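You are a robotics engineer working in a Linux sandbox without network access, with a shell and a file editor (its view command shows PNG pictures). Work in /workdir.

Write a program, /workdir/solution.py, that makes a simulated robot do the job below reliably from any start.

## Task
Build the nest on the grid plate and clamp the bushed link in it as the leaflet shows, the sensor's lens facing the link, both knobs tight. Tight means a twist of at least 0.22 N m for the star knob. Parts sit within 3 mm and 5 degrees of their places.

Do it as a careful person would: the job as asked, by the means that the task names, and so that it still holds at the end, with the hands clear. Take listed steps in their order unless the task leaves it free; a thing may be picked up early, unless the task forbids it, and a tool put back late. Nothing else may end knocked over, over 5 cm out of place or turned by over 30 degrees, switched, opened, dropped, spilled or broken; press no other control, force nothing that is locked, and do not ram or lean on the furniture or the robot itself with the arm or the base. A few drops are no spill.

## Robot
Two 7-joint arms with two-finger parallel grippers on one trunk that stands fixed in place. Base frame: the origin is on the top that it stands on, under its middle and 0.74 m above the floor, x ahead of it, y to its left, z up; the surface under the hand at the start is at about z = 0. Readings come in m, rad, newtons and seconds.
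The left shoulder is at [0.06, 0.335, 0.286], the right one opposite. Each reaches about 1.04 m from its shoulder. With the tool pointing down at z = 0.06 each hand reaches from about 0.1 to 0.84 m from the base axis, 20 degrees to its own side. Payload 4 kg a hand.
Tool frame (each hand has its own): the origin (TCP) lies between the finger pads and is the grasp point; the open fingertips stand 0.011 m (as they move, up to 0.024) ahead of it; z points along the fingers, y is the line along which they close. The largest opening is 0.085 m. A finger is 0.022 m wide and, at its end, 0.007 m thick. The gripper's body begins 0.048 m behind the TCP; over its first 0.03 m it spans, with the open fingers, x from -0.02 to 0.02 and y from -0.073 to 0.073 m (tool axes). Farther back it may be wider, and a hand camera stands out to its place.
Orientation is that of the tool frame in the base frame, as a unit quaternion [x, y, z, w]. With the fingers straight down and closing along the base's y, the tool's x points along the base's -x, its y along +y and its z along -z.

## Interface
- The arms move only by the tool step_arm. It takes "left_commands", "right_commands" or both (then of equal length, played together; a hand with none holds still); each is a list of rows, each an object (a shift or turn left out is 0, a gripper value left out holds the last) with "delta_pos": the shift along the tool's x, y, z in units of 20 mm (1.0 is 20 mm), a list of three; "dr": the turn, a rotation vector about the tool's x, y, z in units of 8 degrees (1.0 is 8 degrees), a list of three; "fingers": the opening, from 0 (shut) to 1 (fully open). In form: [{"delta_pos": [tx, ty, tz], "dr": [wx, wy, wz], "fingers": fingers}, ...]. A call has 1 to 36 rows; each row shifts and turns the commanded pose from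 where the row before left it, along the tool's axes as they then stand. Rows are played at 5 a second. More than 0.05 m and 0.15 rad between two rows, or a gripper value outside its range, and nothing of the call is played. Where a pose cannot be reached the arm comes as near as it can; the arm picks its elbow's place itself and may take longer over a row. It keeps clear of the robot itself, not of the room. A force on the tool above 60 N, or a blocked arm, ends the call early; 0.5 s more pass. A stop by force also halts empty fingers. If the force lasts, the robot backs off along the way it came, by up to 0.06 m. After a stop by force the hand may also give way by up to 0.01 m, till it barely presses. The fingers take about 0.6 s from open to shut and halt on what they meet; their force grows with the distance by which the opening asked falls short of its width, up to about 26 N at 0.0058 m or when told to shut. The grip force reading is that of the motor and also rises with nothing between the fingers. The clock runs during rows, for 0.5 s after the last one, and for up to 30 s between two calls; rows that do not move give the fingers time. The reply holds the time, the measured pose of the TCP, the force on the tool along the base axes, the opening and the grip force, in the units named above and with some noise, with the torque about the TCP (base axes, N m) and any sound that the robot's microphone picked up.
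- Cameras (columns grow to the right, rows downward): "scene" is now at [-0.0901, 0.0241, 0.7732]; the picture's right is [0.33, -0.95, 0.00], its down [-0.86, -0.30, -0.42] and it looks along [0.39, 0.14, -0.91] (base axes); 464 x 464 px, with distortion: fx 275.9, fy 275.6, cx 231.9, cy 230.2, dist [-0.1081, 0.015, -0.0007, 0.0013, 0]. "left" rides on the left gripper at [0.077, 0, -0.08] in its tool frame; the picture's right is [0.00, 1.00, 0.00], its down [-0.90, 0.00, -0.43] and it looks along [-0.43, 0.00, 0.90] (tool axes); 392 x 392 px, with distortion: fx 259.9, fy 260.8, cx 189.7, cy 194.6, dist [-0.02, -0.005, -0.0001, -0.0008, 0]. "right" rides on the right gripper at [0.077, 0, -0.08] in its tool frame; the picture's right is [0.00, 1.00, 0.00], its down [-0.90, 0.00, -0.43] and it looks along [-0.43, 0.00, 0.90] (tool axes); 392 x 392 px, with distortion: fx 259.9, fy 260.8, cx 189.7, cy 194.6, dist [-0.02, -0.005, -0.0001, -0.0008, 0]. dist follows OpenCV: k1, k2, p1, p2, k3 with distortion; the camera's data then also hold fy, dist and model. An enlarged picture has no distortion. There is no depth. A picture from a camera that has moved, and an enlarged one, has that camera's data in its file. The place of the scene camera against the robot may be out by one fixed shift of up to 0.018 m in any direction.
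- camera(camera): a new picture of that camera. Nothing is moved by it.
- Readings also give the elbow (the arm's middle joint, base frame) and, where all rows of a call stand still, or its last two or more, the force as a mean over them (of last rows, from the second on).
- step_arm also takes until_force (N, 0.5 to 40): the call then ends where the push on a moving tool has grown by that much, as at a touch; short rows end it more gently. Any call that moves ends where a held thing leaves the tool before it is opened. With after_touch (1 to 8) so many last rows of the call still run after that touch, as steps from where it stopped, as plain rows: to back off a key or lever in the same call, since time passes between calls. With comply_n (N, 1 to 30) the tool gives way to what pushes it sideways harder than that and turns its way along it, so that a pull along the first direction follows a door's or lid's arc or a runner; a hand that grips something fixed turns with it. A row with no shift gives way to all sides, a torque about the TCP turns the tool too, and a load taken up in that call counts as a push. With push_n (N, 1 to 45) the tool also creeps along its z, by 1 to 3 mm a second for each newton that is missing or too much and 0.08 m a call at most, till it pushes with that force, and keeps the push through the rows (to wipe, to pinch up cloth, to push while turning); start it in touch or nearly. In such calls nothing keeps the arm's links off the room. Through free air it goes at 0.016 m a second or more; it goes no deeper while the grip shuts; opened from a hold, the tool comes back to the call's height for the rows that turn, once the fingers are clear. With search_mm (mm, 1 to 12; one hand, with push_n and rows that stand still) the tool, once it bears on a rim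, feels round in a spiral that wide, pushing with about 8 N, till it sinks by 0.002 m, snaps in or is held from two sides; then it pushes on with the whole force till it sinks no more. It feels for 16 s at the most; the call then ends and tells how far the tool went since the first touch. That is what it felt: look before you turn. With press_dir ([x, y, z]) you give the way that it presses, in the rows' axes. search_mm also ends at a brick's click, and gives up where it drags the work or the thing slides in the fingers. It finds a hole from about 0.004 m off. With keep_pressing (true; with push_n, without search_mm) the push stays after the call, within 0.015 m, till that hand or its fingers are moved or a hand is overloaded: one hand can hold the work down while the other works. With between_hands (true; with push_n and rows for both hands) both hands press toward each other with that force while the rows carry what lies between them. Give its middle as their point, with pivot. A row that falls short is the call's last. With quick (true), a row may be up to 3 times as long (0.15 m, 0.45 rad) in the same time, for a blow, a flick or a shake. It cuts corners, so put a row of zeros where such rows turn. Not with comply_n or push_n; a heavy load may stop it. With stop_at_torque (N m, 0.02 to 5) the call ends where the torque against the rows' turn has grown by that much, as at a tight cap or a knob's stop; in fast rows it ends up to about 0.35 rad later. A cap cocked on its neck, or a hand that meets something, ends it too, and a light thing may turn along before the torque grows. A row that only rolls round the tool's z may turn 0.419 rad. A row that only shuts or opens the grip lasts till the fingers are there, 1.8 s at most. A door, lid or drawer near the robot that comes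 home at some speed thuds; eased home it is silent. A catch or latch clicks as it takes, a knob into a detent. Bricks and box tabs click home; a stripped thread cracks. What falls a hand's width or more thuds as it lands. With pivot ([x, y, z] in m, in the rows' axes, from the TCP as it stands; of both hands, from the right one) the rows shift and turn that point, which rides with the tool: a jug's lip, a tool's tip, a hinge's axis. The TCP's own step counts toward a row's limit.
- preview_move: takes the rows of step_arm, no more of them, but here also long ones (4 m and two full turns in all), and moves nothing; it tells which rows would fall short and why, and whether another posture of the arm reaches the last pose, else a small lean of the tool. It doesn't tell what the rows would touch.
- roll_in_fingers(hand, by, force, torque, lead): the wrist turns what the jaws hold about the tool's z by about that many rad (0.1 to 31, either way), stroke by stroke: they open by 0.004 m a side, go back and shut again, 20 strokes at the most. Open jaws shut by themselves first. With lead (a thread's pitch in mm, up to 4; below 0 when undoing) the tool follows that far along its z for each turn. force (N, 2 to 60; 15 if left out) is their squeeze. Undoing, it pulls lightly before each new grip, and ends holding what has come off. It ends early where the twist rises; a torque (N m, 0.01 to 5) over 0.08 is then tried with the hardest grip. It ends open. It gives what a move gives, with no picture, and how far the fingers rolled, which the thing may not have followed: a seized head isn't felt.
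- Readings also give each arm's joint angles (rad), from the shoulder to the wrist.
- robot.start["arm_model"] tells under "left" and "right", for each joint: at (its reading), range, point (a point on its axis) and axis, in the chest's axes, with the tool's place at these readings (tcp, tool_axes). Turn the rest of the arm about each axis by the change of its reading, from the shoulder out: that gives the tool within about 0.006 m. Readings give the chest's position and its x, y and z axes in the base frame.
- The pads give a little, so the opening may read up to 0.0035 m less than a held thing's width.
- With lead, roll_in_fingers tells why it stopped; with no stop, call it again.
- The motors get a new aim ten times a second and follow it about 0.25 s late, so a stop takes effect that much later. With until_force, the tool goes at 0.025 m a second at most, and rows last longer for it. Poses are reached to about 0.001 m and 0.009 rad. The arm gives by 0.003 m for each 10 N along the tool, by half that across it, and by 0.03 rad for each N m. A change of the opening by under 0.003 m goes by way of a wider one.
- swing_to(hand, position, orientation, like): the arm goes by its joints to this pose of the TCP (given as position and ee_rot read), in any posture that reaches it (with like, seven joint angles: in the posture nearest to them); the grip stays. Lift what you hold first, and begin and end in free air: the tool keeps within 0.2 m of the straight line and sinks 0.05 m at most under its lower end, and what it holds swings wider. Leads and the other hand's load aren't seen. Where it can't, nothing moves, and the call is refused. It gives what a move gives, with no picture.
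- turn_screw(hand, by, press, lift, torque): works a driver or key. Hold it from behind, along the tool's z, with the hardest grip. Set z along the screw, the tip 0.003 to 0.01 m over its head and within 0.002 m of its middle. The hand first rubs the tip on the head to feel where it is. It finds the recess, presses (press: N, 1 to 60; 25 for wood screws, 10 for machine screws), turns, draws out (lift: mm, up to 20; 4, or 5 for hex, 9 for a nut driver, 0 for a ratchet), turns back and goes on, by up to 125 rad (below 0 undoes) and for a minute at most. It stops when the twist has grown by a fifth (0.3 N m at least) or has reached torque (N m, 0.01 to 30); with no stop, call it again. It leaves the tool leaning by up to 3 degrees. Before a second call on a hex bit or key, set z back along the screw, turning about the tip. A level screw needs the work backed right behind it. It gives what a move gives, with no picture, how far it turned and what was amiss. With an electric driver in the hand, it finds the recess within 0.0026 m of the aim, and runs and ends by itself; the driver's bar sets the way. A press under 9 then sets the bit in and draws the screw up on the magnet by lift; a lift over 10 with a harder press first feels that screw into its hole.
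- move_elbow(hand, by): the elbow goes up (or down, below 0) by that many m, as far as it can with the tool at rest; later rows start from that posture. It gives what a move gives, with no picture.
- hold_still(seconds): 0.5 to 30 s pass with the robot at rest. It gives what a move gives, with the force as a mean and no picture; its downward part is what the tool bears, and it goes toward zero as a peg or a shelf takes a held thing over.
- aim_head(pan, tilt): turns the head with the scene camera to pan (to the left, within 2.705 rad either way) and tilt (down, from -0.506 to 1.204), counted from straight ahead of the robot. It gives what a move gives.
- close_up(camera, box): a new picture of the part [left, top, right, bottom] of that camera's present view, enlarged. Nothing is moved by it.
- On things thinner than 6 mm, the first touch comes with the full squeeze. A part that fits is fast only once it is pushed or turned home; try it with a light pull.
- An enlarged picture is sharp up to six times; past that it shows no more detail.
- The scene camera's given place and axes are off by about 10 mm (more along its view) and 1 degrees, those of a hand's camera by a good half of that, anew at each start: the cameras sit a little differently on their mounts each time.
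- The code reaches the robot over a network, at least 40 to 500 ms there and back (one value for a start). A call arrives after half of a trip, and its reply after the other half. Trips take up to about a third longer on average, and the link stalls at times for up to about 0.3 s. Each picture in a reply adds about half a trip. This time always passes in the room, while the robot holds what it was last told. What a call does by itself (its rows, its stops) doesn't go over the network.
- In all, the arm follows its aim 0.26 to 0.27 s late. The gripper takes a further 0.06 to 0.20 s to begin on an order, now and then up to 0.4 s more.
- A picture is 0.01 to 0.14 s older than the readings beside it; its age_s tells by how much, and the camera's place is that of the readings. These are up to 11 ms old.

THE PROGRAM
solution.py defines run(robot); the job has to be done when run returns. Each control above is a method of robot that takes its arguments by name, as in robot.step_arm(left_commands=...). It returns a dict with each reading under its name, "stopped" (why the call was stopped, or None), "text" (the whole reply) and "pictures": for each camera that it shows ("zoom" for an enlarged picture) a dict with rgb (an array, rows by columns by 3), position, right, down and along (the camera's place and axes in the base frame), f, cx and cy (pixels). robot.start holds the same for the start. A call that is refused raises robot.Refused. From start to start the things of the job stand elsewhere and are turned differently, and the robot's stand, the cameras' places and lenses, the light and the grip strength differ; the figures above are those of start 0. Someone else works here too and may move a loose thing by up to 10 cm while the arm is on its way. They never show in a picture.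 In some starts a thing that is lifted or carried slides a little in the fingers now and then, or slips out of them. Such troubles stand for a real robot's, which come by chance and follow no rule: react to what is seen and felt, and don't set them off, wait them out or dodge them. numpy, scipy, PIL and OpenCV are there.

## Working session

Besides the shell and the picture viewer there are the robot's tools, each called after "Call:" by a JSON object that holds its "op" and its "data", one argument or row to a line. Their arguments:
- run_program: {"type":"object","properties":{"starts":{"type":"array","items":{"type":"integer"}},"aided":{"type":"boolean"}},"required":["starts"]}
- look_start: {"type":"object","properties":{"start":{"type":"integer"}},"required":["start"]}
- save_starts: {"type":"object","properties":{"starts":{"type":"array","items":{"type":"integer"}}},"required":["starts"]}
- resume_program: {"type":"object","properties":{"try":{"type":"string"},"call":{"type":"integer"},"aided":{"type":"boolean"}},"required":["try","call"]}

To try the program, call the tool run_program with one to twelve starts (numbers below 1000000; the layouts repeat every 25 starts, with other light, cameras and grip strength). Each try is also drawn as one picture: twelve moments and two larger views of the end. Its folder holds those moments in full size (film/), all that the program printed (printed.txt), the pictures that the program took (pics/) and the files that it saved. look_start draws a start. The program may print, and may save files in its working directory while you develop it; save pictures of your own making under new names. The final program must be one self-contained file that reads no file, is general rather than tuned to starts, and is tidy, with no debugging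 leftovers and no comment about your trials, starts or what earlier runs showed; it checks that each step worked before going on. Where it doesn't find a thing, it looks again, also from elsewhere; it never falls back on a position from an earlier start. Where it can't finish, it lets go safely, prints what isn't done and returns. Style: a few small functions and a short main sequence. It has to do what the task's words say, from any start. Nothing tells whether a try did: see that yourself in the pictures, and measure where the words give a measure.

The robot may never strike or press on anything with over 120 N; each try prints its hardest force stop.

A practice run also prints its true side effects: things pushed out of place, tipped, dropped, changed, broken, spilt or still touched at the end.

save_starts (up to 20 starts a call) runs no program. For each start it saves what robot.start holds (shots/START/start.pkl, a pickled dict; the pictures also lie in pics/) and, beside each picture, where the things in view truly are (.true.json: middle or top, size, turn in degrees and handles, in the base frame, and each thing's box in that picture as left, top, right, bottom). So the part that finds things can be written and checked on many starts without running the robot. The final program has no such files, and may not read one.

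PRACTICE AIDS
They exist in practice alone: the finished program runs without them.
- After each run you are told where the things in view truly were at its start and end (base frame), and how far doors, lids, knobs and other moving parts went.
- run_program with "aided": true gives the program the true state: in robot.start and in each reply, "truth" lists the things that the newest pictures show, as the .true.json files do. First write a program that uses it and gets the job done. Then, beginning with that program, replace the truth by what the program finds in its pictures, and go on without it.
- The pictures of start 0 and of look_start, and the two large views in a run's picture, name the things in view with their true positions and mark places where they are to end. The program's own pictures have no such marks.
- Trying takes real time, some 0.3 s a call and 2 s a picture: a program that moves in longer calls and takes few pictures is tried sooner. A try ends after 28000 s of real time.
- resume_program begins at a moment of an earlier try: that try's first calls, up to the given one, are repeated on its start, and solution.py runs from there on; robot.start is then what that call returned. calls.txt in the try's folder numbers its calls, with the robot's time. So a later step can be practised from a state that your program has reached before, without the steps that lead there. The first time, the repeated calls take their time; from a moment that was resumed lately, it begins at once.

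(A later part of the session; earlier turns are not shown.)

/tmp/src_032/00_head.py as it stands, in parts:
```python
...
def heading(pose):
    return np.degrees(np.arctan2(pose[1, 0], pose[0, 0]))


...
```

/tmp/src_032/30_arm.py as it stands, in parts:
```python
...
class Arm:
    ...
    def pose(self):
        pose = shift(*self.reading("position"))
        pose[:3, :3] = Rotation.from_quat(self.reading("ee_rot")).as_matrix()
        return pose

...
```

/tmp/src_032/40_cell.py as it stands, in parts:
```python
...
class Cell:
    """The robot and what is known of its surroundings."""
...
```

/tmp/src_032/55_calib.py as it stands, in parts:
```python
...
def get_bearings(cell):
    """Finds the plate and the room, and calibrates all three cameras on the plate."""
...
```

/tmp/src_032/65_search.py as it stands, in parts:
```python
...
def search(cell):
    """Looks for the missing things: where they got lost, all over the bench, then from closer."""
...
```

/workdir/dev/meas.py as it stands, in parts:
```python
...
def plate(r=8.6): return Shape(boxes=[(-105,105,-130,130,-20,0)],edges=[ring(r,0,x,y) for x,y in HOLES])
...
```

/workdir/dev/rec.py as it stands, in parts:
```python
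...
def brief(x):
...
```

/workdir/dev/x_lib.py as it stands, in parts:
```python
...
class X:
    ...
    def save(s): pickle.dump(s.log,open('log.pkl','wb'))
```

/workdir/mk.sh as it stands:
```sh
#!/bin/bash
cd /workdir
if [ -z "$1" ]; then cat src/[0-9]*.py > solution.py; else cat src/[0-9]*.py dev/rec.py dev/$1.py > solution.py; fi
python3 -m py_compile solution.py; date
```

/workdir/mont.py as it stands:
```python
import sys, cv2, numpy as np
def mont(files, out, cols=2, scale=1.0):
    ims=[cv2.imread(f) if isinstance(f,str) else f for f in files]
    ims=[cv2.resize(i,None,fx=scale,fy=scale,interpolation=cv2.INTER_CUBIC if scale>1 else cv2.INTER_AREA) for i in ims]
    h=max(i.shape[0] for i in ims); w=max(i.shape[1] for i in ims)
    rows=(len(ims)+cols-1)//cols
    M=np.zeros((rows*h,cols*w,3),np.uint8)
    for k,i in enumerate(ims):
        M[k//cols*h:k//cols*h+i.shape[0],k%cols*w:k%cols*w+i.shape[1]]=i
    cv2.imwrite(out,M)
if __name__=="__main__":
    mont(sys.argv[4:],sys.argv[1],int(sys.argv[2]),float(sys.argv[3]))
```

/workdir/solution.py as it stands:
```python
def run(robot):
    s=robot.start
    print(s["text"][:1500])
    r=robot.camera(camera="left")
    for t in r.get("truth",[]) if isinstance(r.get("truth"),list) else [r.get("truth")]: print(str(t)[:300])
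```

```bash
cd /workdir && ./mk.sh && cmp solution.py /tmp/final_034.py && cp -r src /tmp/src_034 && cat runs/039_start89/printed.txt | head -22 && cat src/60_find.py src/65_search.py
```

```text
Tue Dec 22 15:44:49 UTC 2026
t: 843.3
left_position: [0.355, 0.2504, 0.1325]
left_ee_rot: [1.0, -0.003, -0.001, -0.001]
left_force: [0.8, -0.1, 0.4]
left_torque: [-0.01, 0.01, 0.02]
left_opening: 0.0338
left_finger_force: 22.2
left_joint angles: [0.278, 0.274, 0.021, 2.21, -0.007, 0.66, -0.246]
left_elbow: [0.1711, 0.3018, 0.6932]
right_position: [0.1138, -0.6278, 0.2227]
right_ee_rot: [0.766, -0.643, -0.001, -0.003]
right_force: [-0.4, -0.3, 0.5]
right_torque: [0.01, 0.01, 0.0]
right_opening: 0.0337
right_finger_force: 0.1
right_joint angles: [-1.403, 0.098, -0.003, 2.053, -0.005, 0.995, 0.007]
right_elbow: [0.0613, -0.3737, 0.7049]
left joints allow a turn about the tool's z of: [4.887, -4.363]
chest position: [-0.0001, -0.0, 0.2856]
chest axes: [[1.0, 0.0, 0.0], [0.0, 1.0, 0.0], [0.0, 0.0, 1.0]]
head pan, tilt: [0.386, 0.97]
stopped in row 5 (left hand): the force on the tool changed by as much as was asked; the commanded pose now lies on the row's line, as far along as the tool got


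# ---------------------------------------------------------------- recognising the loose things

WORK_AREA = np.array([[-0.38, -0.64], [0.39, 0.64]])       # in the plate's frame
SURE, LIKELY, FAINT = 0.6, 0.47, 0.36       # shares of an outline that a picture bears out

Reading = namedtuple("Reading", "share thing")


def ground(cell, points):
    """The height of what lies under each point: the bench, the plate, the board or the stand."""
    heights = np.zeros(len(points))
    for thing in cell.obstacles():
        if thing.kind in ("plate", "board", "stand"):
            x, y, _ = local(thing.pose, points).T
            for x0, x1, y0, y1, _, top in thing.shape.boxes:
                over = (x > x0) & (x < x1) & (y > y0) & (y < y1)
                heights[over] = np.maximum(heights[over], thing.pose[2, 3] + top)
            if thing.kind == "stand":
                heights[np.hypot(np.abs(x) - 30 * MM, y) < 7.5 * MM] = 8 * MM
    return heights


def resting(kind, attitude):
    """The pose in which a thing so turned rests on the origin."""
    pose = attitude @ shift(z=-SHAPES[kind].middle[2])
    return shift(z=-place(pose, np.vstack([SHAPES[kind].edges[:, :3], [0, 0, 0]]))[:, 2].min()) @ pose


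def bench_points(cell, step):
    """A grid of points on the ground all over the work area."""
    x, y = np.meshgrid(*[np.arange(low, high, step) for low, high in WORK_AREA.T], indexing="ij")
    points = place(cell.plate.pose, np.stack([x, y, 0 * x], -1))
    points[..., 2] = ground(cell, points.reshape(-1, 3)).reshape(x.shape)
    return points


def seeds(cell, view, kind):
    """Points on the ground behind which the view shows an unexplained patch of the kind's paint."""
    step, tint, size = 3 * MM, KINDS[kind].tint, np.sort(SHAPES[kind].size)
    points = bench_points(cell, step)
    pixels = view.project(points)
    paint = sample(view.tints[tint], pixels) * view.inside(pixels)
    if kind == "pad":
        paint += 0.5 * sample(view.tints["pale"], pixels) * (ndimage.maximum_filter(paint, 5) > 0.5)
    painted = paint > 0.1
    spots = points[painted] + 3 * MM * UP
    view.things = cell.obstacles()
    open_ = view.sees(spots, 2.5 * MM)
    for thing, holes, radius in [(cell.plate, GRID, 12)] + [(board, BOARD_HOLES, 9) for board in cell.of_kind("board")]:
        spans = np.linalg.norm(local(thing.pose, spots)[:, None, :2] - np.array(holes) * MM, axis=-1)
        open_ &= (spans.min(1) > radius * MM) | (tint in ("yellow", "orange"))
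    paint[painted] *= open_ & ((tint != "blue") | (spots[:, 2] < 4 * MM))
    blur = np.clip(0.3 * np.sqrt(size[1] * size[2]), 6 * MM, 0.02)
    paint = ndimage.gaussian_filter(paint, blur / step)
    peaks = (paint == ndimage.maximum_filter(paint, int(3 * blur / step))) & (paint > (0.6 if kind == "board" else 0.2))
    found = points[peaks][np.argsort(-paint[peaks])[:3 if size[2] > 0.2 else 6]]
    for stand in cell.of_kind("stand") if kind == "washer" else ():
        bosses = place(stand.pose, np.array([(-30, 0, 14.5), (30, 0, 14.5)]) * MM)
        found = np.vstack([bosses[view.sees(bosses)], found])
    return found


def attitudes(kind, upright):
    """The ways a thing may be turned: upright, or any way that it can come to rest."""
    period, length = KINDS[kind].period, SHAPES[kind].size.max()
    step = np.clip(np.degrees(0.014 / length), 4, 15)
    level_ones = [turn("z", yaw) for yaw in np.arange(0, period or 1, step)]
    if upright:
        return level_ones
    if kind == "link":
        leans = [turn("y", a) @ turn("x", b) for a in (-14, 0, 14) for b in (-30, 0, 30, 165)]
    elif kind == "strap":
        leans = [turn("x", a) @ turn("y", b) for a in (0, 12, 25, 40) for b in (0, 45, 90, 135)]
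    else:
        leans = [turn("y", a) @ turn("z", b) for a in range(18, 91 if kind == "washer" else 181, 18)
                 for b in {"sensor": (0, 30, 60), "knob": (0, 30)}.get(kind, [0])]
    return level_ones + [turn("z", yaw) @ pose for pose in leans for yaw in np.arange(0, 360, 1.2 * step)]


def in_sight(view, thing):
    """The share of a thing's outline that the view shows."""
    return view.sees(place(thing.pose, thing.shape.outline(local(thing.pose, view.eye))[:, :3])).mean()


def filled(views, thing):
    """Whether enough of the thing's picture has its paint."""
    core, tint = place(thing.pose, thing.shape.core), KINDS[thing.kind].tint
    values = np.concatenate([sample(view.tints[tint], view.project(core))[view.sees(core)] for view in views])
    return values.sum() / (len(values) + 1) > (0.12 if tint in ("pale", "black") else 0.33)


def stands_out(view, thing):
    """Whether the thing's paint ends at its outline."""
    mask = np.zeros(view.rgb.shape[:2], np.uint8)
    pixels = view.project(place(thing.pose, thing.shape.edges[:, :3]))
    cv2.fillConvexPoly(mask, cv2.convexHull(pixels.round().astype(np.int32)), 1)
    away = cv2.distanceTransform(1 - mask, cv2.DIST_L2, 3) / view.scale(thing.middle)
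    rim = view.tints[KINDS[thing.kind].tint][(away > 2 * MM) & (away < 7 * MM)]
    return rim.sum() < 0.25 * (len(rim) + 1)


def lens_turn(views, pose):
    """The quarter turn of a sensor's pose that puts its dark marks where the views show no yellow."""
    def darkness(quarter):
        turned = pose @ turn("z", quarter)
        points, normals = place(turned, SENSOR_MARKS[:, :3]), SENSOR_MARKS[:, 3:] @ turned[:3, :3].T
        values = np.concatenate([sample(view.tints["yellow"], view.project(points))[
            view.sees(points) & (np.sum(unit(view.eye - points) * normals, 1) > 0.2)] for view in views])
        return (0.5 - values).sum() / (len(values) + 3) + 0.1 * (quarter == 0)

    return max((0, 90, 180, 270), key=darkness)


def tab_turn(views, pose):
    """The half turn of a link's pose that puts its tab where the views show a tab's edges."""
    def evidence(half):
        share = fit(LINK_TAB, pose @ turn("z", half), views, level(0.3 * MM, 0), [MM])[1]
        return (share - 0.2 if share else 0) + 0.05 * (half == 0)

    return max((0, 180), key=evidence)


def refit(cell, thing, views, spread=4 * MM, reaches=COARSE):
    """Fits a thing to the views, from its present pose. Returns a reading of it as a new thing."""
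    for view in views:
        view.things = [other for other in cell.obstacles() if other is not thing]
    swing = spread / thing.shape.radius
    spin = swing * bool(KINDS[thing.kind].period)
    spreads = level(spread, spin) if thing.upright else [spread] * 3 + [swing, swing, spin]
    starts = [thing.pose @ turn("z", yaw) for yaw in ((0, -20, 20) if thing.kind == "knob" else (0,))]
    pose, share = max((fit(thing.shape, start, views, spreads, reaches, axes=start) for start in starts),
                      key=lambda pair: pair[1])
    true_turn = {"sensor": lens_turn, "link": tab_turn}.get(thing.kind)
    if true_turn and (degrees := true_turn(views, pose)):
        pose, share = fit(thing.shape, pose @ turn("z", degrees), views, spreads, FINE, axes=pose)
    seen = Thing(thing.kind, squared(thing.kind, pose), thing.upright)
    seen.sharpness = views[0].scale(seen.middle)
    return Reading(share, seen)


def embedded(cell, thing):
    """Whether the thing would be partly inside something else."""
    core = np.c_[place(thing.pose, thing.shape.core), np.zeros(len(thing.shape.core))]
    near = [other for other in cell.obstacles()
            if np.linalg.norm(other.middle - thing.middle) < other.shape.radius + thing.shape.radius]
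    return np.mean(clearance(core[:, None], near).min(1) < -MM) > 0.1


def guesses(cell, views, kind, seed, upright):
    """The likeliest poses for a thing on the first view's line of sight to the seed."""
    shape, tint = SHAPES[kind], KINDS[kind].tint
    sight = (views[0].eye - seed) / (views[0].eye - seed)[2]
    on_sight = lambda height: seed + sight * (height - seed[2])
    step = np.clip(0.05 * shape.size.max(), 2.5 * MM, 7 * MM)
    slides = lattice(max(0.016, (0.35 if upright else 0.45) * shape.size.max()), step)
    floors = [0.0] + [height for height in (3 * MM, 8 * MM, 14 * MM, 22 * MM, PLATE_TOP) if tint != "blue" and np.any(
        np.abs(ground(cell, on_sight(height + shape.middle[2]) + 0.7 * slides) - height) < MM)]
    if not upright and len(views) > 1:
        floors, slides = [max(seed[2] - 0.04, 0)], lattice(slides.max(), step, 0.04)
    elif not upright:
        floors = [floor for floor in floors if floor in (0, 22 * MM, PLATE_TOP)]
    around = np.vstack([on_sight(height) + 1.5 * slides[::7] * (1, 1, 0) for height in (0.005, 0.06)])
    for view in views:
        view.things = [thing for thing in cell.obstacles() if thing.hides(around, view.eye, -4 * MM).any()]
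    best, rests = [], [resting(kind, attitude) for attitude in attitudes(kind, upright)]
    for floor in floors:
        poses = [shift(*on_sight(floor + place(pose, shape.middle)[2])[:2], floor) @ pose for pose in rests]
        if slides[:, 2].any():
            poses = [shift(*seed[:2], floor) @ pose for pose in rests]
        found = [pose for merit, pose in scan(shape, poses, views, slides, step, tint)[:60] if merit > 0.35]
        found = [pose for pose in found if upright or not embedded(cell, Thing(kind, pose))]
        best += found[:3 if upright else 6 * len(views)]
    return best


def recognise(cell, views, kind, seed, upright):
    """The best reading of a patch in the first view as a thing of this kind, or None."""
    reaches = COARSE if upright and SHAPES[kind].radius < 0.05 else WIDE
    readings = [refit(cell, Thing(kind, pose, upright), views, 5 * MM, reaches)
                for pose in guesses(cell, views, kind, seed, upright)]
    return max((reading for reading in readings if plausible(cell, views, reading.thing)),
               key=lambda reading: reading.share, default=None)


def grounded(cell, thing):
    """Whether an upright thing stands on the ground, or any other one touches something."""
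    if thing.upright:
        return abs(ground(cell, thing.pose[None, :3, 3])[0] - thing.pose[2, 3]) < 1.5 * MM
    supports = [other for other in cell.obstacles() if other is not thing and other.kind != "leaflet"]
    return clearance(outline_balls(thing, thing.pose)[None], supports).min() < 5 * MM


def plausible(cell, views, thing):
    """Whether the thing shows well enough, has its paint, has ground and is not inside something else."""
    if (thing.upright or len(views) > 1) and not grounded(cell, thing):
        return False
    shown = max(in_sight(view, thing) for view in views)
    return (shown > (0.4 if thing.kind == "board" else 0.55) and not embedded(cell, thing)
            and filled(views, thing) and (thing.kind != "stand" or stands_out(views[0], thing)))


# ---------------------------------------------------------------- keeping track of the loose things

def close_up(camera, thing):
    return camera.look(thing.middle, thing.shape.radius + 0.012)


def confirm(cell, camera, view):
    """Checks the loose things that a view shows: updates their poses, forgets those that are gone."""
    for part in [part for part in cell.parts if not part.placed]:
        view.things = [thing for thing in cell.obstacles() if thing is not part]
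        if part.upright and KINDS[part.kind].tint != "blue" and not grounded(cell, part):
            cell.lose(part)
            continue
        if view.scale(part.middle) < 500 or in_sight(view, part) < (0.35 if part.kind == "board" else 0.7):
            continue
        share, seen = refit(cell, part, [view], 2 * MM if part.upright else 0.5 * MM)
        doubtful = share < SURE or apart(seen.pose, part.pose) > 3 * MM or not filled([view], seen)
        if doubtful and part.shape.radius < 0.1:
            share, seen = refit(cell, part, [close_up(camera, part)], 3 * MM if part.upright else 0.5 * MM)
        if share < FAINT:
            note(f"The {part.kind} is no longer where it was.")
            cell.lose(part)
        elif part.upright and share > SURE and (doubtful or seen.sharpness > part.sharpness):
            part.pose, part.sharpness = seen.pose, seen.sharpness


def study(cell, camera, view):
    """Checks the known things against a view, then looks in it for missing ones that stand upright."""
    confirm(cell, camera, view)
    for kinds in (["board"], ["stand"], ["link", "strap"], ["bush", "knob", "sensor", "pin", "pad", "washer", "post"]):
        readings = [recognise(cell, [view], kind, seed, True)
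                    for kind in kinds if kind in cell.missing() for seed in seeds(cell, view, kind)]
        for share, thing in sorted(filter(None, readings), key=lambda reading: -reading.share):
            view.things = cell.obstacles()
            if share > LIKELY and thing.kind in cell.missing() and plausible(cell, [view], thing):
                if thing.shape.radius < 0.1:
                    share, thing = refit(cell, thing, [close_up(camera, thing)], 2 * MM, COARSE[1:])
                if share > (LIKELY if thing.kind == "stand" else SURE):
                    cell.parts.append(thing)


def vantage(cell, target, distance, unlike=None):
    """Brings a hand's camera to where it sees round the target, from another side than unlike."""
    spots = target + 0.1 * distance * np.array([(x, y, 0.5) for x, y in ((0, 0), (1, 0), (-1, 0), (0, 1), (0, -1))])
    others = [thing for thing in cell.obstacles() if np.linalg.norm(thing.middle - target) > 0.01]
    effort = lambda arm: abs(np.linalg.norm(target - arm.linkage.points[0]) - 0.4) + 0.2 * arm.parked
    for arm in sorted(cell.arms, key=effort):
        poses, choices = viewpoints(arm, target, range(-180, 180, 20), (-15, 0, 15, 30), (distance, distance + 0.06))
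        eyes = (poses @ CAMERA)[:, :3, 3]
        hidden = np.mean([np.any([thing.hides(eyes, spot) for thing in others], 0) for spot in spots], 0)
        costs = 10 * hidden + (choices[:, 1] / 20) ** 2 + 15 * (choices[:, 2] - distance)
        if unlike is not None:
            costs += 10 * ramp(unit(eyes - target) @ unit(unlike - target), 0.6, 1)
        if take_viewpoint(arm, poses, costs):
            return arm
    return None


def two_views(cell, target, reach):
    """Close views of a place from two sides, as far as the arms can get there."""
    views = []
    for _ in range(2):
        arm = vantage(cell, target, 0.16 + reach, views[0].eye if views else None)
        if arm:
            views.append(arm.look(target, reach))
    return views


def inspect(cell, guess):
    """Looks closely at what may be a thing in any attitude, and notes it if it is."""
    if guess.kind not in cell.missing() or embedded(cell, guess):
        return
    views = two_views(cell, guess.middle, guess.shape.radius + 0.025)
    if len(views) < 2:
        return
    readings = [refit(cell, guess, views, 5 * MM, WIDE)] * (not guess.upright)
    for kind in sorted(cell.missing(), key=lambda kind: kind != guess.kind):
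        if KINDS[kind].tint == KINDS[guess.kind].tint:
            readings += [recognise(cell, views, kind, guess.middle, upright) for upright in {True, guess.upright}]
    readings = [reading for reading in readings if reading and plausible(cell, views, reading.thing)]
    best = max(readings, key=lambda reading: reading.share + 0.04 * reading.thing.upright, default=None)
    if best and best.share > LIKELY:
        cell.parts.append(best.thing)


def suspects(cell, camera, views):
    """Readings of the views' unexplained patches as missing things in any attitude, the best first."""
    readings = []
    for kind in sorted(cell.missing(), key=lambda kind: len(attitudes(kind, False))):
        patches, tried = [(view, seed) for view in views for seed in seeds(cell, view, kind)[:4]], []
        for view, seed in patches:
            explained = any(share > SURE and thing.hides(seed[None], view.eye, -5 * MM)[0] for share, thing in readings)
            if explained or sum(np.linalg.norm(seed - other) < 0.02 for other in tried) > 1:
                continue
            tried.append(seed)
            reading = recognise(cell, [view], kind, seed, KINDS[kind].tint == "blue")
            if reading and reading.share > LIKELY:
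                readings.append(refit(cell, reading.thing, [close_up(camera, reading.thing)], 3 * MM))
    return sorted(readings, key=lambda reading: -reading.share)


def trail_views(cell, trails):
    """Views of the places where things got lost."""
    for trail in trails:
        arm = vantage(cell, trail * (1, 1, 0) + 0.02 * UP, 0.3)
        if arm:
            yield arm, [arm.look()]


def bench_views(cell, distance, overview, most):
    """Views that cover the bench: an overview in tiles, then the hands' views of what it leaves out."""
    points = bench_points(cell, 0.03).reshape(-1, 3) + 0.015 * UP
    spans = np.linalg.norm(points[:, None] - points, axis=-1)
    unseen = np.exp(-np.sum((local(cell.plate.pose, points)[:, :2] / (0.4, 0.7)) ** 2, 1))
    for count in range(most):
        if overview and count == 0:
            for arm in cell.arms:
                arm.park()
            camera, views = cell, [cell.look(place(cell.plate.pose, np.array([x, y, -0.02])), 0.22)
                                   for y in (0.42, 0.15, -0.15, -0.42) for x in (0.17, -0.15)]
        else:
            unseen *= clearance(np.c_[points, 0 * unseen][:, None], cell.obstacles()).min(1) > 0.01
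            gains = np.exp(-(spans / (0.35 * distance)) ** 2) @ unseen
            if gains.max() < 1:
                return
            unseen[spans[gains.argmax()] < 0.2 * distance] = 0
            camera = vantage(cell, points[gains.argmax()], distance)
            views = [camera.look()] if camera else []
        yield camera, views
        for view in views:
            view.things = cell.fixtures + cell.room
            unseen[view.sees(points, 0.01) & view.sees(points + 0.03 * UP, 0.01)] = 0


def search(cell):
    """Looks for the missing things: where they got lost, all over the bench, then from closer."""
    trails, cell.trails = cell.trails, []
    for sweep in (trail_views(cell, trails), bench_views(cell, 0.34, True, 9), bench_views(cell, 0.26, False, 22)):
        doubts = []
        for camera, views in sweep if cell.missing() else ():
            for view in views:
                study(cell, camera, view)
            readings = suspects(cell, camera, views)
            doubts += [reading for reading in readings if FAINT < reading.share < SURE]
            for reading in readings:
                if reading.share >= SURE:
                    inspect(cell, reading.thing)
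            if not cell.missing():
                break
        for reading in sorted(doubts, key=lambda reading: -reading.share)[:4]:
            inspect(cell, reading.thing)
    cell.trails = []
```

```bash
cd /workdir && ls -t dev | head -12; cat dev/load.py dev/truth.py; echo ------; cat dev/k1.py | head -60; echo -----; for f in $(ls -t dev/*.py | xargs grep -l "traced(" | head -2); do echo "## $f"; cat $f; done; nproc; ls runs | tail -30 | tr '\n' ' '
```

```text
miss.py
x6.py
k2.py
k1.py
x13.py
x12.py
t28.py
t27.py
st1.py
x11.py
x10.py
t26.py
import glob,pickle,sys,json,time
sys.path.insert(0,'/workdir')
from mont import mont
for f in sorted(glob.glob('/workdir/src/[0-8]*.py')): exec(compile(open(f).read(),f,'exec'))
np.set_printoptions(suppress=True,linewidth=170,precision=3)
class Fake:
    def __init__(s,n): s.start=pickle.load(open(f'/workdir/shots/{n}/start.pkl','rb'))
def draw(v,items,k=2,im=None):
    if im is None: im=cv2.resize(v.rgb[...,::-1].astype(np.uint8),None,fx=k,fy=k,interpolation=cv2.INTER_CUBIC)
    for shape,pose in items:
        _,px,_=seen_outline(v,shape,pose)
        for u in px: cv2.circle(im,tuple(np.round((u+.5)*k-.5).astype(int)),1 if k>1.5 else 0,(255,0,255),-1)
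    return im
NAMES={'pad':'pad','pin':'pin','post':'post','sensor':'sensor','link':'link','bush':'bush','strap':'strap','knob':'knob','washer':'washer','stand':'stand','board':'board'}
def truth_thing(t):
    k=t['name'].split()[-1]
    if k not in NAMES: return None
    c=np.array(t['centre']); yaw=t['yaw']; tilt=t.get('tilt',0)
    R=turn('z',yaw)
    if tilt>20: R=R@turn('y',tilt)
    pose=shift(*c)@R@shift(*-SHAPES[k].middle)
    if tilt<=20: pose[2,3]=t['foot_top_z'][0] if 'foot_top_z' in t else 0
    return Thing(k,pose)
def truth_cell(s):
    cell=Cell(Fake(s)); find_room(cell)
    p=cell.plate.pose
    cell.plate.pose=shift(.2337,.191,.032)@turn('z',-45) if s==13 else shift(round((p[0,3]-.03)/.05)*.05+.03,round(p[1,3]/.05)*.05,.032)
    for f in cell.fixtures[-2:]: f.pose=shift(*(cell.plate.pose[:3,3]-p[:3,3]))@f.pose
    cell.fixtures+=[Thing('stud',cell.plate.pose@shift(x*MM,y*MM)) for x,y in STUDS]
    th={}
    for c in ('scene','left','right'):
        for t in json.load(open(f'/workdir/shots/{s}/pics/000_{c}.true.json'))['things']: th[(t['name'],tuple(t['centre']))]=t
    cell.parts=[x for x in map(truth_thing,th.values()) if x]
    if not any(x.kind=='board' for x in cell.parts): cell.parts.append(Thing('board',cell.plate.pose@shift(-.005,.295,-.032)@turn('z',90)))
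    for a,sg in zip(cell.arms,(1,-1)): a.rest=np.array([a.linkage.axes[0,2]*sg*np.radians(80),0,0,2,0,1.14,0])
    return cell
------
import numpy as np
from scipy.spatial.transform import Rotation as R
class K:
    def __init__(s,robot):
        s.r=robot; s.d=dict(robot.start)
        s.h=min(('left','right'),key=lambda h:s.d[h+'_position'][2]); s.xy=np.array(s.d[s.h+'_position'][:2])
    def call(s,n,**a):
        r=getattr(s.r,n)(**a); s.d.update(r); s.last=r
        for w in ('crack','sound','click'):
            if w in r['text']: print('TEXT',[l for l in r['text'].split('\n') if w in l])
        return r
    def g(s,n): return s.d[s.h+'_'+n]
    def yaw(s):
        t=s.call('camera',camera=s.h)['truth']
        k=[(x['yaw'],x['centre'][2]) for x in t if 'knob' in x['name'] and np.linalg.norm(np.array(x['centre'][:2])-s.xy)<.012]
        st=[x['yaw'] for x in t if 'strap' in x['name'] and np.linalg.norm(np.array(x['centre'][:2])-s.xy)<.012]
        return k,st
    def tool(s): m=R.from_quat(s.g('ee_rot')).as_matrix(); return round(float(np.degrees(np.arctan2(m[1,0],m[0,0]))),1)
    def rows(s,rows,**o): return s.call('step_arm',**{s.h+'_commands':rows},**o)['stopped']
    def fingers(s,mm): return s.rows([{'fingers':mm/85}])
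    def turn(s,deg,step,rests=0,**o):
        n=max(1,int(round(abs(deg)/step))); return s.rows([{'dr':[0,0,deg/n/8]}]*n+[{'dr':[0,0,0]}]*rests,**o)
    def state(s,tag=''): print(tag,'t %.1f'%s.d['t'],'tool',s.tool(),'knob',s.yaw(),'open %.1f'%(s.g('opening')*1000),'ff',s.g('finger_force'),'Tz',s.g('torque')[2],'F',s.g('force'),'j7',s.g('joint angles')[6],flush=True)
    def series(s,secs=(.5,.5,.5,.5,1,1,2,2,4,4,8)):
        out=[s.g('torque')[2]]
        for x in secs: s.call('hold_still',seconds=x); out.append(s.g('torque')[2])
        print('   series',out)
    def roll(s,torque,by=20,force=20):
        r=s.call('roll_in_fingers',hand=s.h,by=by,force=force,torque=torque,lead=1.25)
        print('roll',torque,r['stopped'],{k:v for k,v in r.items() if 'roll' in k or 'turn' in k}); s.state('  ')
        return r
-----
## dev/x6.py
for n in ('settle','calibrate','calibrate_scene','inspect','suspects','search','next_plan','take','see_grip','bring','set_down','press_home','tighten','misfit','unload','sight'): traced(n)
_st=study
def study(cell,camera,view):
    old=list(cell.parts); _st(cell,camera,view); dbg('study',view.cam,brief([p for p in cell.parts if p not in old]),cell.missing())
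_in=inspect
def inspect(cell,g):
    old=list(cell.parts); _in(cell,g); dbg('  inspected',brief([p for p in cell.parts if p not in old]))
_rf=refit
def refit(cell,thing,views,*a,**k):
    r=_rf(cell,thing,views,*a,**k)
    if TAG[0] in('misfit','sight') and views[0].scale(thing.middle)>2500: dbg('    refit',brief(r),'d',np.round((r.thing.middle-thing.middle)*1000,1),'dh %.1f'%(heading(r.thing.pose)-heading(thing.pose)))
    return r
_fit=fit
def fit(shape,pose,views,*a,**k):
    r=_fit(shape,pose,views,*a,**k)
    if TAG[0]=='see_grip':
        T=inverse(views[0].tool); dbg('    inhand %.2f'%r[1],np.round((place(T@r[0],shape.middle)-place(T@pose,shape.middle))*1000,1),np.round(np.degrees(twist_of(T@r[0]@inverse(T@pose))[3:]),1))
    return r
_call=Cell.call; NC=[0]
def call(self,name,**a):
    NC[0]+=1
    r=_call(self,name,**a)
    if name not in('camera','close_up') and (TAG[0] in('take','set_down','press_home','tighten') or r['stopped']):
        s='left' if 'left_commands' in a else a.get('hand','right')
        dbg('      #%d'%NC[0],name,{k:v for k,v in a.items() if 'commands' not in k and k not in('hand','press_dir','position','like','orientation')},np.round(np.array(r[s+'_position'])*1000,1),'F',r[s+'_force'],'open %.1f'%(r[s+'_opening']*1000),'Tz',r[s+'_torque'][2],'ff',r[s+'_finger_force'],'j7',r[s+'_joint angles'][6],str(r['stopped'])[:170])
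    return r
Cell.call=call
_run=run
def run(robot):
    try: _run(robot)
    finally:
        save(CELL[0]); print('t',CELL[0].readings['t'],'real %.0f'%(_tm.time()-T0),'calls',NC[0])
## dev/x13.py
for n in ('settle','calibrate','calibrate_scene','inspect','suspects','search','next_plan','take','see_grip','bring','set_down','press_home','tighten','misfit','unload','sight'): traced(n)
_st=study
def study(cell,camera,view):
    old=list(cell.parts); _st(cell,camera,view); dbg('study',view.cam,brief([p for p in cell.parts if p not in old]),cell.missing())
_in=inspect
def inspect(cell,g):
    old=list(cell.parts); _in(cell,g); dbg('  inspected',brief([p for p in cell.parts if p not in old]))
_rf=refit
def refit(cell,thing,views,*a,**k):
    r=_rf(cell,thing,views,*a,**k)
    if TAG[0] in('misfit','sight') and views[0].scale(thing.middle)>2500: dbg('    refit',brief(r),'d',np.round((r.thing.middle-thing.middle)*1000,1),'dh %.1f'%(heading(r.thing.pose)-heading(thing.pose)))
    return r
_fit=fit
def fit(shape,pose,views,*a,**k):
    r=_fit(shape,pose,views,*a,**k)
    if TAG[0]=='see_grip':
        T=inverse(views[0].tool); dbg('    inhand %.2f'%r[1],np.round((place(T@r[0],shape.middle)-place(T@pose,shape.middle))*1000,1),np.round(np.degrees(twist_of(T@r[0]@inverse(T@pose))[3:]),1))
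    return r
_call=Cell.call; NC=[0]
def call(self,name,**a):
    NC[0]+=1
    r=_call(self,name,**a)
    if name not in('camera','close_up') and (TAG[0] in('take','set_down','press_home','tighten') or r['stopped']):
        s='left' if 'left_commands' in a else a.get('hand','right')
        dbg('      #%d'%NC[0],name,{k:v for k,v in a.items() if 'commands' not in k and k not in('hand','press_dir','position','like','orientation')},np.round(np.array(r[s+'_position'])*1000,1),'F',r[s+'_force'],'open %.1f'%(r[s+'_opening']*1000),str(r['stopped'])[:170])
    return r
Cell.call=call
_run=run
def run(robot):
    try: _run(robot)
    finally:
        save(CELL[0]); print('t',CELL[0].readings['t'],'real %.0f'%(_tm.time()-T0),'calls',NC[0])

class Proxy:
    def __init__(s,robot,start): s._r=robot; s.start=start
    def __getattr__(s,n): return getattr(s._r,n)
def resumed(robot,run,i=None,t=None,fresh=False):
    d=_pk.load(open(f'/workdir/runs/{run}/log.pkl','rb'))
    cell=Cell(Proxy(robot,d['start']))
    if i is None: i=max(k for k,e in enumerate(d['log']) if e['t']<=t)
    e=d['log'][i]; cell.readings.update({k:v for k,v in robot.start.items() if k!='arm_model'}); th=[]
    for k,p,pl,u in e['things'][5:]:
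        x=Thing(k,p,u); x.placed=pl; th.append(x)
    cell.room=[x for x in th if x.kind not in KINDS]; cell.plate=cell.room[0]; cell.parts=[x for x in th if x.kind in KINDS]
    cell.mount=d['scene']; white={e['cam']:e['white'] for e in d['log']}; cell.white=white['scene']
    for a in cell.arms:
        a.mount=d['mounts'][a.side]; a.white=white[a.side]; a.rest=a.joints; a.aim=a.pose
        if a.side in e['grips'] and not fresh:
            k,a.grip=e['grips'][a.side]; a.load=min(cell.of_kind(k),key=lambda p:(p.placed,apart(p.pose,a.pose)))
            a.hold=Hold(0,inverse(a.grip),a.opening,a.opening+.01)
    return cell

def knob_yaw(arm,y):
    r=arm.cell.call('camera',camera=arm.side)
    return [t['yaw'] for t in r.get('truth',[]) if 'knob' in t['name'] and abs(t['centre'][1]-y)<.01]
def twist(arm,n=6):
    v=[]
    for _ in range(n):
        arm.cell.call('hold_still',seconds=0.5); v.append(arm.reading('torque')[2])
    return np.mean(v),np.std(v)
def grip_knob(cell,part):
    part.placed=False; part.upright=False; seat=part.pose.copy()
    for _ in range(4):
        plan=plan_transfer(cell,part,holds('knob'),Goals(np.array([seat@turn('z',a) for a in ROUND]),np.zeros(24),24),50)
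        try: take(cell,plan); break
        except Trouble as t: pass
    plan.arm.load=None
    return plan.arm
def curve(arm,y,angles,limit=0.7):
    base=arm.aim.copy(); p0=arm.pose.copy(); out=[]
    for a in angles:
        arm.play([base@turn('z',a)],rests=2); m,s=twist(arm)
        out.append('%d/%.1f:%.2f%s'%(a,np.degrees(twist_of(inverse(p0)@arm.pose)[5]),m,knob_yaw(arm,y)))
        if abs(m)>limit: break
    print(' '.join(out),'sd %.3f'%s,flush=True)
def run(robot):
    cell=resumed(robot,'027_start20',i=-1,fresh=True)
    for p in cell.parts: p.placed=True
    print([(t['name'],t['centre'],t['yaw']) for t in cell.call('camera',camera='scene')['truth'] if t['name'] in('star knob','alloy link')])
    for part in sorted(cell.of_kind('knob'),key=lambda p:-p.pose[1,3]):
        y=part.pose[1,3]; seat=part.pose.copy()
        arm=grip_knob(cell,part); print('knob y %.2f gripped'%y,knob_yaw(arm,y),'opening',arm.opening,'force',arm.reading('finger_force'))
        curve(arm,y,range(0,40,1))
        curve(arm,y,range(0,-70,-3))
        curve(arm,y,range(0,90,3))
        arm.set_fingers(.05); print('open',twist(arm,10),knob_yaw(arm,y))
        arm.withdraw(0.05); part.placed=True; part.pose=seat
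    stand_down(cell)
2
030_start20 031_start20 032_start20 033_start53 033_start60 033_start63 033_start71 033_start72 033_start73 034_start74 034_start75 034_start76 034_start77 034_start78 034_start79 035_start75 036_start75 037_start80 037_start81 037_start82 037_start83 037_start84 037_start85 038_start86 038_start87 038_start88 038_start89 038_start90 038_start91 039_start89 
```

```bash
cd /workdir && python3 - <<'E'
import glob,re
for f in sorted(glob.glob('runs/0[12]*/debug.txt')+glob.glob('runs/033*/debug.txt')):
    L=open(f).read().split('\n')
    for i,l in enumerate(L):
        if '> tighten' in l:
            j=i-1
            while j>0 and '> press_home' not in L[j] and i-j<12: j-=1
            s=[]
            for x in L[j:i+4]:
                m=re.search(r"(step_arm|roll_in_fingers) (\{.*?\}) \[(.*?)\] F (\[.*?\]) open (\S+) ?(.*)",x)
                if m: s.append(('R' if 'roll' in m[1] else 'S' if 'search' in m[2] else 'P' if 'push' in m[2] else 'U' if 'until' in m[2] else '-')+m[3].split()[2]+('*' if 'stopped' in m[6] or 'asked' in m[6] else ''))
            print(f.split('/')[1],' '.join(s))
E
```

```text
010_start0 -135.7 U129.8* R128.1 R125.6 R124.8*
010_start0 -136. U129.4* R126.1 R123.8 R122.8*
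010_start1 -137.6 U130.1* R126.5 R124.6 R123.3*
010_start1 -137. U130.* R127.2 R125.1 R124.2*
010_start2 -136.7 U130.3* R126.8 R124.2 R122.4*
010_start2 -138.1 U130.2* R127.1 R124.3 R122.5*
010_start3 -136.7 U130.7* R127.2 R125.3 R124.5*
010_start3 -136.5 U129.8* R126.5 R125. R124.5*
010_start7 -136.9 U130.5* R127.3 R126.3 R124.3*
010_start7 -136.8 U130.1* R126.5 R125.6 R125.2*
010_start8 -137.8 U131.4* R129.2 R127.5 R125.9
010_start8 -137. U130.8* R128.1 R126.3 R124.5*
012_start11 -135.9 U130.9* S129.8 R127.2 R125.5 R125.1*
012_start11 -136.3 U130.2* R127.4 R125.6 R124.*
012_start12 -137. U129.7* R127.5 R125.2 R123.9*
012_start12 -137.5 U130.5* R128.5 R125.7 R124.5*
012_start13 -136.5 U129.9* R127.8 R126.3 R125.6*
012_start5 -136.4 U129.4* R127.1 R123.9 R122.7*
012_start5 -135.6 U131.6* R129.6 R126.8 R125.4
015_start10 -136.8 U130.7* R128.4 R126. R126.6*
015_start10 -136. U130.6* R129.5 R127.8 R125.4
015_start13 -136.7 U129.7* R126.9 R124.4 R123.2*
015_start13 -138.6 U130.9* R128.6 R126.3 R124.3*
015_start15 -138.2 U130.1* R128. R125.6 R125.*
015_start15 -123.1* U123.1* R123.2* -123.2 -173.5
015_start15 -135.7 U129.3* R127.4 R125. R124.3*
015_start17 -136.7 U130.2* R126.4 R124.2 R122.*
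015_start17 -136.5 U131.7* R128.9 R126.8 R125.7*
015_start5 -137.2 U129.8* R126.4 R123.6 R122.1*
015_start5 -136.4 U129.7* R127. R125. R124.5*
015_start6 -136.8 U130.5* R127.6 R125.3 R124.4*
015_start6 -137.1 U130.5* R127.1 R124.4 R122.7*
016_start14 -136.2 U130.3* R127.1 R124.3 R123.1*
016_start14 -136.9 U130.3* R127.4 R125.2 R124.1*
016_start16 -137.2 U130.6* R127.3 R124.5 R123.9*
016_start16 -136.9 U129.9* R126.6 R124.4 R122.7*
016_start18 -135.9 U130.2* R127.4 R125.9 R125.1*
016_start18 -138.3 U131.5* R129.3 R127. R125.*
016_start19 -138.4 U130.4* R132.7 R130.3 R128.9
016_start19 -136.5 U129.9* R128. R126.8 R125.1*
016_start4 -136.9 U129.9* R126.6 R125.9 R124.5*
016_start4 -136.9 U130.8* R127.2 R125.3 R123.7*
016_start9 -135.2 U130.4* R126.3 R124.9 R123.7*
016_start9 -135.4 U130.* R127.2 R125.3 R124.5*
017_start20 -136.4 U130.4* R126.8 R124.2 R122.8*
017_start20 -137.5 U131.4* R128. R125.8 R124.9*
017_start21 -136.4 U129.4* R126.3 R124.4 R123.4*
017_start21 -137.1 U130.9* R128.9 R127.8 R126.4*
017_start22 -136.8 U130.1* R127.5 R125.4 R124.4*
017_start22 -138.7 U130.7* R128.1 R125.7 R125.2*
017_start23 -137.2 U131.3* R129.2 R127.2 R126.4*
017_start23 -136. U130.1* R126.9 R125. R123.7*
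017_start24 -137.2 U130.2* R127. R124.5 R122.6*
017_start24 -137.1 U129.1* R126.8 R125. R124.6*
017_start28 -136.3 U132.* S130.9* R128.1 R127.5 R126.*
017_start28 -138. U130.4* R127.8 R126. R124.3*
020_start35 -137.1 U130.7* R128.2 R125.5 R123.8*
020_start35 -135.9 U131.7* S131.1 R128.5 R126.8 R125.8*
020_start38 -137.9 U131.* R128.3 R125.7 R125.4*
020_start38 -137. U130.4* R127.6 R126.2 R124.5*
020_start46 -135.9 U131.4* S130.9* R127.7 R126.3 R124.5*
020_start46 -136.4 U131.* R127.5 R125.4 R123.7*
020_start47 -136.2 U130.3* R126.2 R124.7 R122.9*
020_start47 -136.7 U129.7* R126.8 R125. R123.9*
020_start48 -137. U130.5* R127.2 R125.4 R122.9*
020_start48 -137.6 U131.1* R127.9 R126.6 R124.2*
020_start49 -135.5 U129.3* R125.3 R123. R122.*
020_start49 -136.1 U129.6* R127. R124.6 R123.7*
021_start46 -185.5 -157. U127.8 -128. R124.6 R124.2* -124.1
021_start46 -137.1 U130.9* R128. R125.6 R125.3*
022_start25 -136.4 U130.* R126.5 R124.6 R123.8*
022_start25 -136.7 U130.2* R125.5 R123.9 R123.3*
022_start26 -137.8 U131.8* R128.7 R127.2 R125.6*
022_start26 -137.1 U131.6* R129.6 R127.3 R126.*
022_start27 -135.7 U129.9* R128.3 R126.4 R124.8*
022_start27 -136. U130.7* R126.7 R126.2 R125.2*
022_start29 -136.6 U129.7* R127.1 R125.4 R125.6*
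022_start29 -136.7 U131.3* R128. R126.1 R126.*
022_start30 -136.5 U130.9* R127.7 R124.7 R123.6*
022_start30 -135.2 U129.5* R125.9 R124.3 R122.1*
022_start31 -135.4 U129.2* R126.8 R124. R123.6*
022_start31 -136.7 U129.8* R126.7 R124.6 R123.3*
023_start32 -136.4 U130.6* R127. R124.8 R123.6*
023_start32 -136.2 U129.8* R127.1 R125.1 R123.9*
023_start33 -137.2 U129.5* R127.4 R125.4 R125.3*
023_start33 -137.5 U130.6* R128.1 R125.9 R124.8*
023_start34 -135.8 U130.5* R126.8 R123.6 R121.4*
023_start34 -136.5 U131.3* R126.5 R124.1 R122.6*
023_start36 -136.6 U129.6* R126.6 R124.7 R123.1*
023_start36 -138. U132.7* R129.1 R127.4 R127.*
023_start37 -138.3 U132.* R128.5 R125.9 R125.3*
023_start37 -137.8 U130.4* R126.7 R124. R122.2*
023_start39 -136.6 U131.2* R127.3 R124.7 R123.4*
023_start39 -135. U129.2* R126.1 R124.3 R123.8*
024_start40 -136.4 U131.5* R129.1 R127.2 R126.*
024_start40 -138.4 U130.2* R127.7 R126.4 R124.7*
024_start41 -137.3 U131.1* R127.8 R126.1 R124.4*
024_start41 -135.2 U128.8* R126.1 R124.2 R123.2*
024_start42 -135.8 U130.8* R127.9 R125.2 R124.1*
024_start42 -136.9 U130.7* R129.3 R127.8 R126.5*
024_start43 -135.8 U130.4* R126.6 R124.6 R124.4*
024_start43 -137.5 U131.9* R128.5 R126.3 R125.4*
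024_start44 -136. U130.5* R126.7 R124.1 R122.6*
024_start44 -137.6 U131.2* R128.5 R127.1 R124.9*
024_start45 -136.9 U129.8* R126. R124.4 R123.1*
024_start45 -137.5 U130.4* R127.8 R125.8 R124.3*
026_start20 -136. U129.5* R126.7 R124.6 R122.6*
026_start20 -136.6 U130.4* R127.9 R126. R125.1*
026_start5 -137.3 U130.3* R126.5 R124.1 R122.6*
026_start5 -136.8 U129.9* R127.6 R125.1 R124.2*
027_start20 -136.1 U129.9* R126.9 R125.6 R123.3*
027_start20 -137.1 U130.1* R126.7 R125.3 R124.3*
027_start44 -137.1 U130.1* R126.9 R125.1 R123.4*
027_start44 -136.7 U130.* R129.1 R127.3 R125.8*
027_start5 -137.7 U130.* R127.8 R125.5 R124.3*
027_start5 -137.7 U131.6* P131.3 R127.7 R125.5 R124.8*
033_start53 -138.8 U129.6* R125.7 R123.3 R120.8*
033_start53 -136.2 U129.1* R125.1 R123.7 R123.3*
033_start60 -136.4 U130.* R127.6 R125.4 R123.7*
033_start60 -136.2 U129.8* R126. R124.7 R123.6*
033_start63 -137.7 U131.3* R128.7 R125.7 R124.8*
033_start63 -137.4 U130.1* R126. R124.2 R122.8*
033_start71 -137.4 U130.8* R127.9 R125. R124.5*
033_start71 -136.5 U130.3* R128.6 R125.7 R124.1*
033_start72 -136.6 U129.6* R126. R123.2 R121.7*
033_start72 -136.2 U130.4* R126.9 R124.2 R121.9*
033_start73 -137.4 U131.2* R128.3 R125. R123.7*
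033_start73 -135.3 U131.3* R127.7 R125.4 R124.1*
```

```bash
cd /workdir && cat src/20_view.py | sed -n 1,400p | grep -n "^def \|^class \|    def \|^[A-Z_, ]* = " ; cat runs/038_start89/pics/505_zoom.json; echo; sed -n '/^def get_bearings/,$p' src/55_calib.py; cat dev/lv.py dev/lw.py
```

```text
5:class View:
8:    def __init__(self, picture, mount=None):
25:    def eye(self):
28:    def project(self, points, pose=None):
38:    def scale(self, point):
42:    def inside(self, pixels, margin=2):
45:    def sees(self, points, margin=0.0):
59:    def edge_maps(self, tolerance):
77:    def tints(self):
96:    def steps_across(self, pixels, normals, reach):
105:def sample(image, pixels):
115:EDGE = 0.6      # the step of tone that counts as a clear edge
118:def seen_outline(view, shape, pose):
127:def match_edges(view, shape, pose, reach):
143:def adjust(shape, views, poses_of, spreads, reaches):
162:        def misses(numbers):
179:COARSE = np.array([4, 3, 2, 1.4, 1, 0.7, 0.5, 0.5]) * MM
180:WIDE, FINE = np.r_[7 * MM, 5.5 * MM, COARSE], COARSE[3:]
183:def fit(shape, pose, views, spreads, reaches=COARSE, axes=None):
194:def scan(shape, poses, views, slides, step, tint=None):
219:def lattice(half, step, rise=0.0):
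225:def level(spread, yaw_spread):
{"position": [0.4323, 0.25, 0.24], "right": [0.0047, -1.0, -0.0013], "down": [-0.9022, -0.0048, 0.4315], "along": [-0.4315, -0.0008, -0.9022], "f": 517.8, "cx": 199.6, "cy": 75.6, "age_s": 0.049}
def get_bearings(cell):
    """Finds the plate and the room, and calibrates all three cameras on the plate."""
    left, right = cell.arms
    find_room(cell)
    calibrate(right, 0.03)
    right.park()
    calibrate_scene(cell)
    map_room(cell, cell.look())
    calibrate(left, MM)
exec(open('/workdir/dev/truth.py').read())
class R0: pass
def views_of(run):
    d=pickle.load(open(f'/workdir/runs/{run}/log.pkl','rb')); out=[]
    r=R0(); r.start=d['start']; cell=Cell(r); cell.plate=Thing('plate',d['plate']); d['cell']=cell
    cell.fixtures=[cell.plate if k=="plate" else Thing(k,p) for k,p,*_ in d["log"][-1]["things"] if k not in KINDS]
    top=place(cell.plate.pose,lattice(.09,.01)); W={}
    for e in d['log']:
        v=View(e['pic']); v.e=e; v.tag=e['tag']; v.cam=e['cam']; v.zoom=not np.any(v.dist); cell.readings.update(e['rd'])
        if e['cam']=='scene':
            if v.zoom and 'scene' not in W:
                solve_mount(cell,cell,[(v,sight_plate(cell,v))],0.); W['scene']=cell.white
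            v.pose=v.given@cell.mount; v.limbs=np.vstack([a.limbs() for a in cell.arms])
        else:
            a=cell.arms[e['cam']=='right']
            v.tool=e['tool']; v.given=e['given']; v.pose=v.given@d['mounts'][e['cam']]
            v.hand=[fingers(v.tool,a.opening)]; v.limbs=np.vstack([a.linkage.limb_balls(a.joints[None])[0,:12],a.other.limbs()])
            if e['cam'] not in W: W[e['cam']]=np.median(sample(v.rgb,v.project(top)),0)
        v.white=W.get(e['cam'],v.white); out.append(v)
    return d,out
def truths(V):
    out=[]
    for v in V:
        for t in v.e['rd'].get('truth',[]):
            x=truth_thing(t)
            if x and not any(p.kind==x.kind and np.linalg.norm(p.middle-x.middle)<.015 for p in out): out.append(x)
    return out
class R0: pass
def load_run(run):
    d=pickle.load(open(f'/workdir/runs/{run}/log.pkl','rb')); out=[]
    r=R0(); r.start=d['start']; cell=Cell(r); cell.plate=Thing('plate',d['plate']); d['cell']=cell
    cell.room=[cell.plate if k=='plate' else Thing(k,p) for k,p,*_ in d['final'][5:] if k not in KINDS]
    cell.mount=d['scene']
    for a in cell.arms: a.mount=d['mounts'][a.side]
    d['T']=[Thing(k,p,u) for k,p,pl,u in d['final'] if k in KINDS]
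    for i,e in enumerate(d['log']):
        v=View(e['pic']); v.e=e; v.i=i; v.tag=e['tag']; v.cam=e['cam']; v.zoom=not np.any(v.dist); cell.readings.update(e['rd'])
        v.given=e['given']; v.pose=e['pose']; v.white=e['white']
        if e['cam']=='scene': v.limbs=np.vstack([a.limbs() for a in cell.arms])
        else:
            a=cell.arms[e['cam']=='right']; v.tool=e['tool']
            v.hand=[fingers(v.tool,a.opening)]; v.limbs=np.vstack([a.linkage.limb_balls(a.joints[None])[0,:12],a.other.limbs()])
        out.append(v)
    return d,out
def wide(V): return [v for v in V if v.tag in('search','vantage') and (not v.zoom or v.cam=='scene' and v.focal[0]<1300)]
def crop(v,thing,items=None,size=300,span=None):
    span=span or thing.shape.radius*1.5+.01; k=size/(2*span*v.scale(thing.middle)); u=v.project(thing.middle)
    M=np.array([[k,0,size/2-k*u[0]],[0,k,size/2-k*u[1]]]); im=cv2.warpAffine(v.rgb[...,::-1].astype(np.uint8),M,(size,size),flags=cv2.INTER_CUBIC)
    for t in ([thing] if items is None else items):
        for p in seen_outline(v,t.shape,t.pose)[1]: cv2.circle(im,tuple(np.round(M@np.r_[p,1]).astype(int)),1,(255,0,255),-1)
    return im
def label(im,t):
    cv2.putText(im,t,(2,14),cv2.FONT_HERSHEY_SIMPLEX,.45,(0,0,0),3); cv2.putText(im,t,(2,14),cv2.FONT_HERSHEY_SIMPLEX,.45,(255,255,255),1); return im
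def state(run,i=None,t=None):
    d=pickle.load(open(f'/workdir/runs/{run}/log.pkl','rb'))
    r=R0(); r.start=d['start']; cell=Cell(r)
    if i is None: i=max(k for k,e in enumerate(d['log']) if e['t']<=t)
    e=d['log'][i]; cell.readings.update(e['rd']); th=[]
    for k,p,pl,u in e['things'][5:]:
        x=Thing(k,p,u); x.placed=pl; th.append(x)
    cell.room=[x for x in th if x.kind not in KINDS]; cell.plate=cell.room[0]; cell.parts=[x for x in th if x.kind in KINDS]
    cell.mount=d['scene']
    for a in cell.arms:
        a.mount=d['mounts'][a.side]; a.rest=a.joints; a.aim=a.pose
        if a.side in e['grips']:
            k,a.grip=e['grips'][a.side]; a.load=min(cell.of_kind(k),key=lambda p:(p.placed,apart(p.pose,a.pose)))
    return cell,d,i
def closes(kind,tags=None):
    for f in sorted(glob.glob('/tmp/close_%s_*.pkl'%kind)):
        for r in pickle.load(open(f,'rb')):
            if tags and r['tag'] not in tags: continue
            v=View(r['pic']); v.pose=r['pose']; v.tool=r['tool']; v.white=r['white']; v.hand=[fingers(v.tool,r['opening'])]
            v.things=[Thing(k,p) for k,p in r['things']]; v.tag=r['tag']; v.name='%s %s %d'%(r['tag'],r['run'],r['i']); v.at=r['at']; v.opening=r['opening']
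            yield v
```

```bash
cd /workdir && sed -n '1,/^Cell.call=call/p' dev/x6.py > dev/trace.py && cat > dev/y1.py <<'E'
def run(robot):
    cell=Cell(robot); get_bearings(cell); search(cell); save(cell)
    print(cell.plate.pose[:3,3],heading(cell.plate.pose),[brief(p) for p in cell.parts])
E
./mk.sh y1
```

```text
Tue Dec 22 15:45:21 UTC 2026
```

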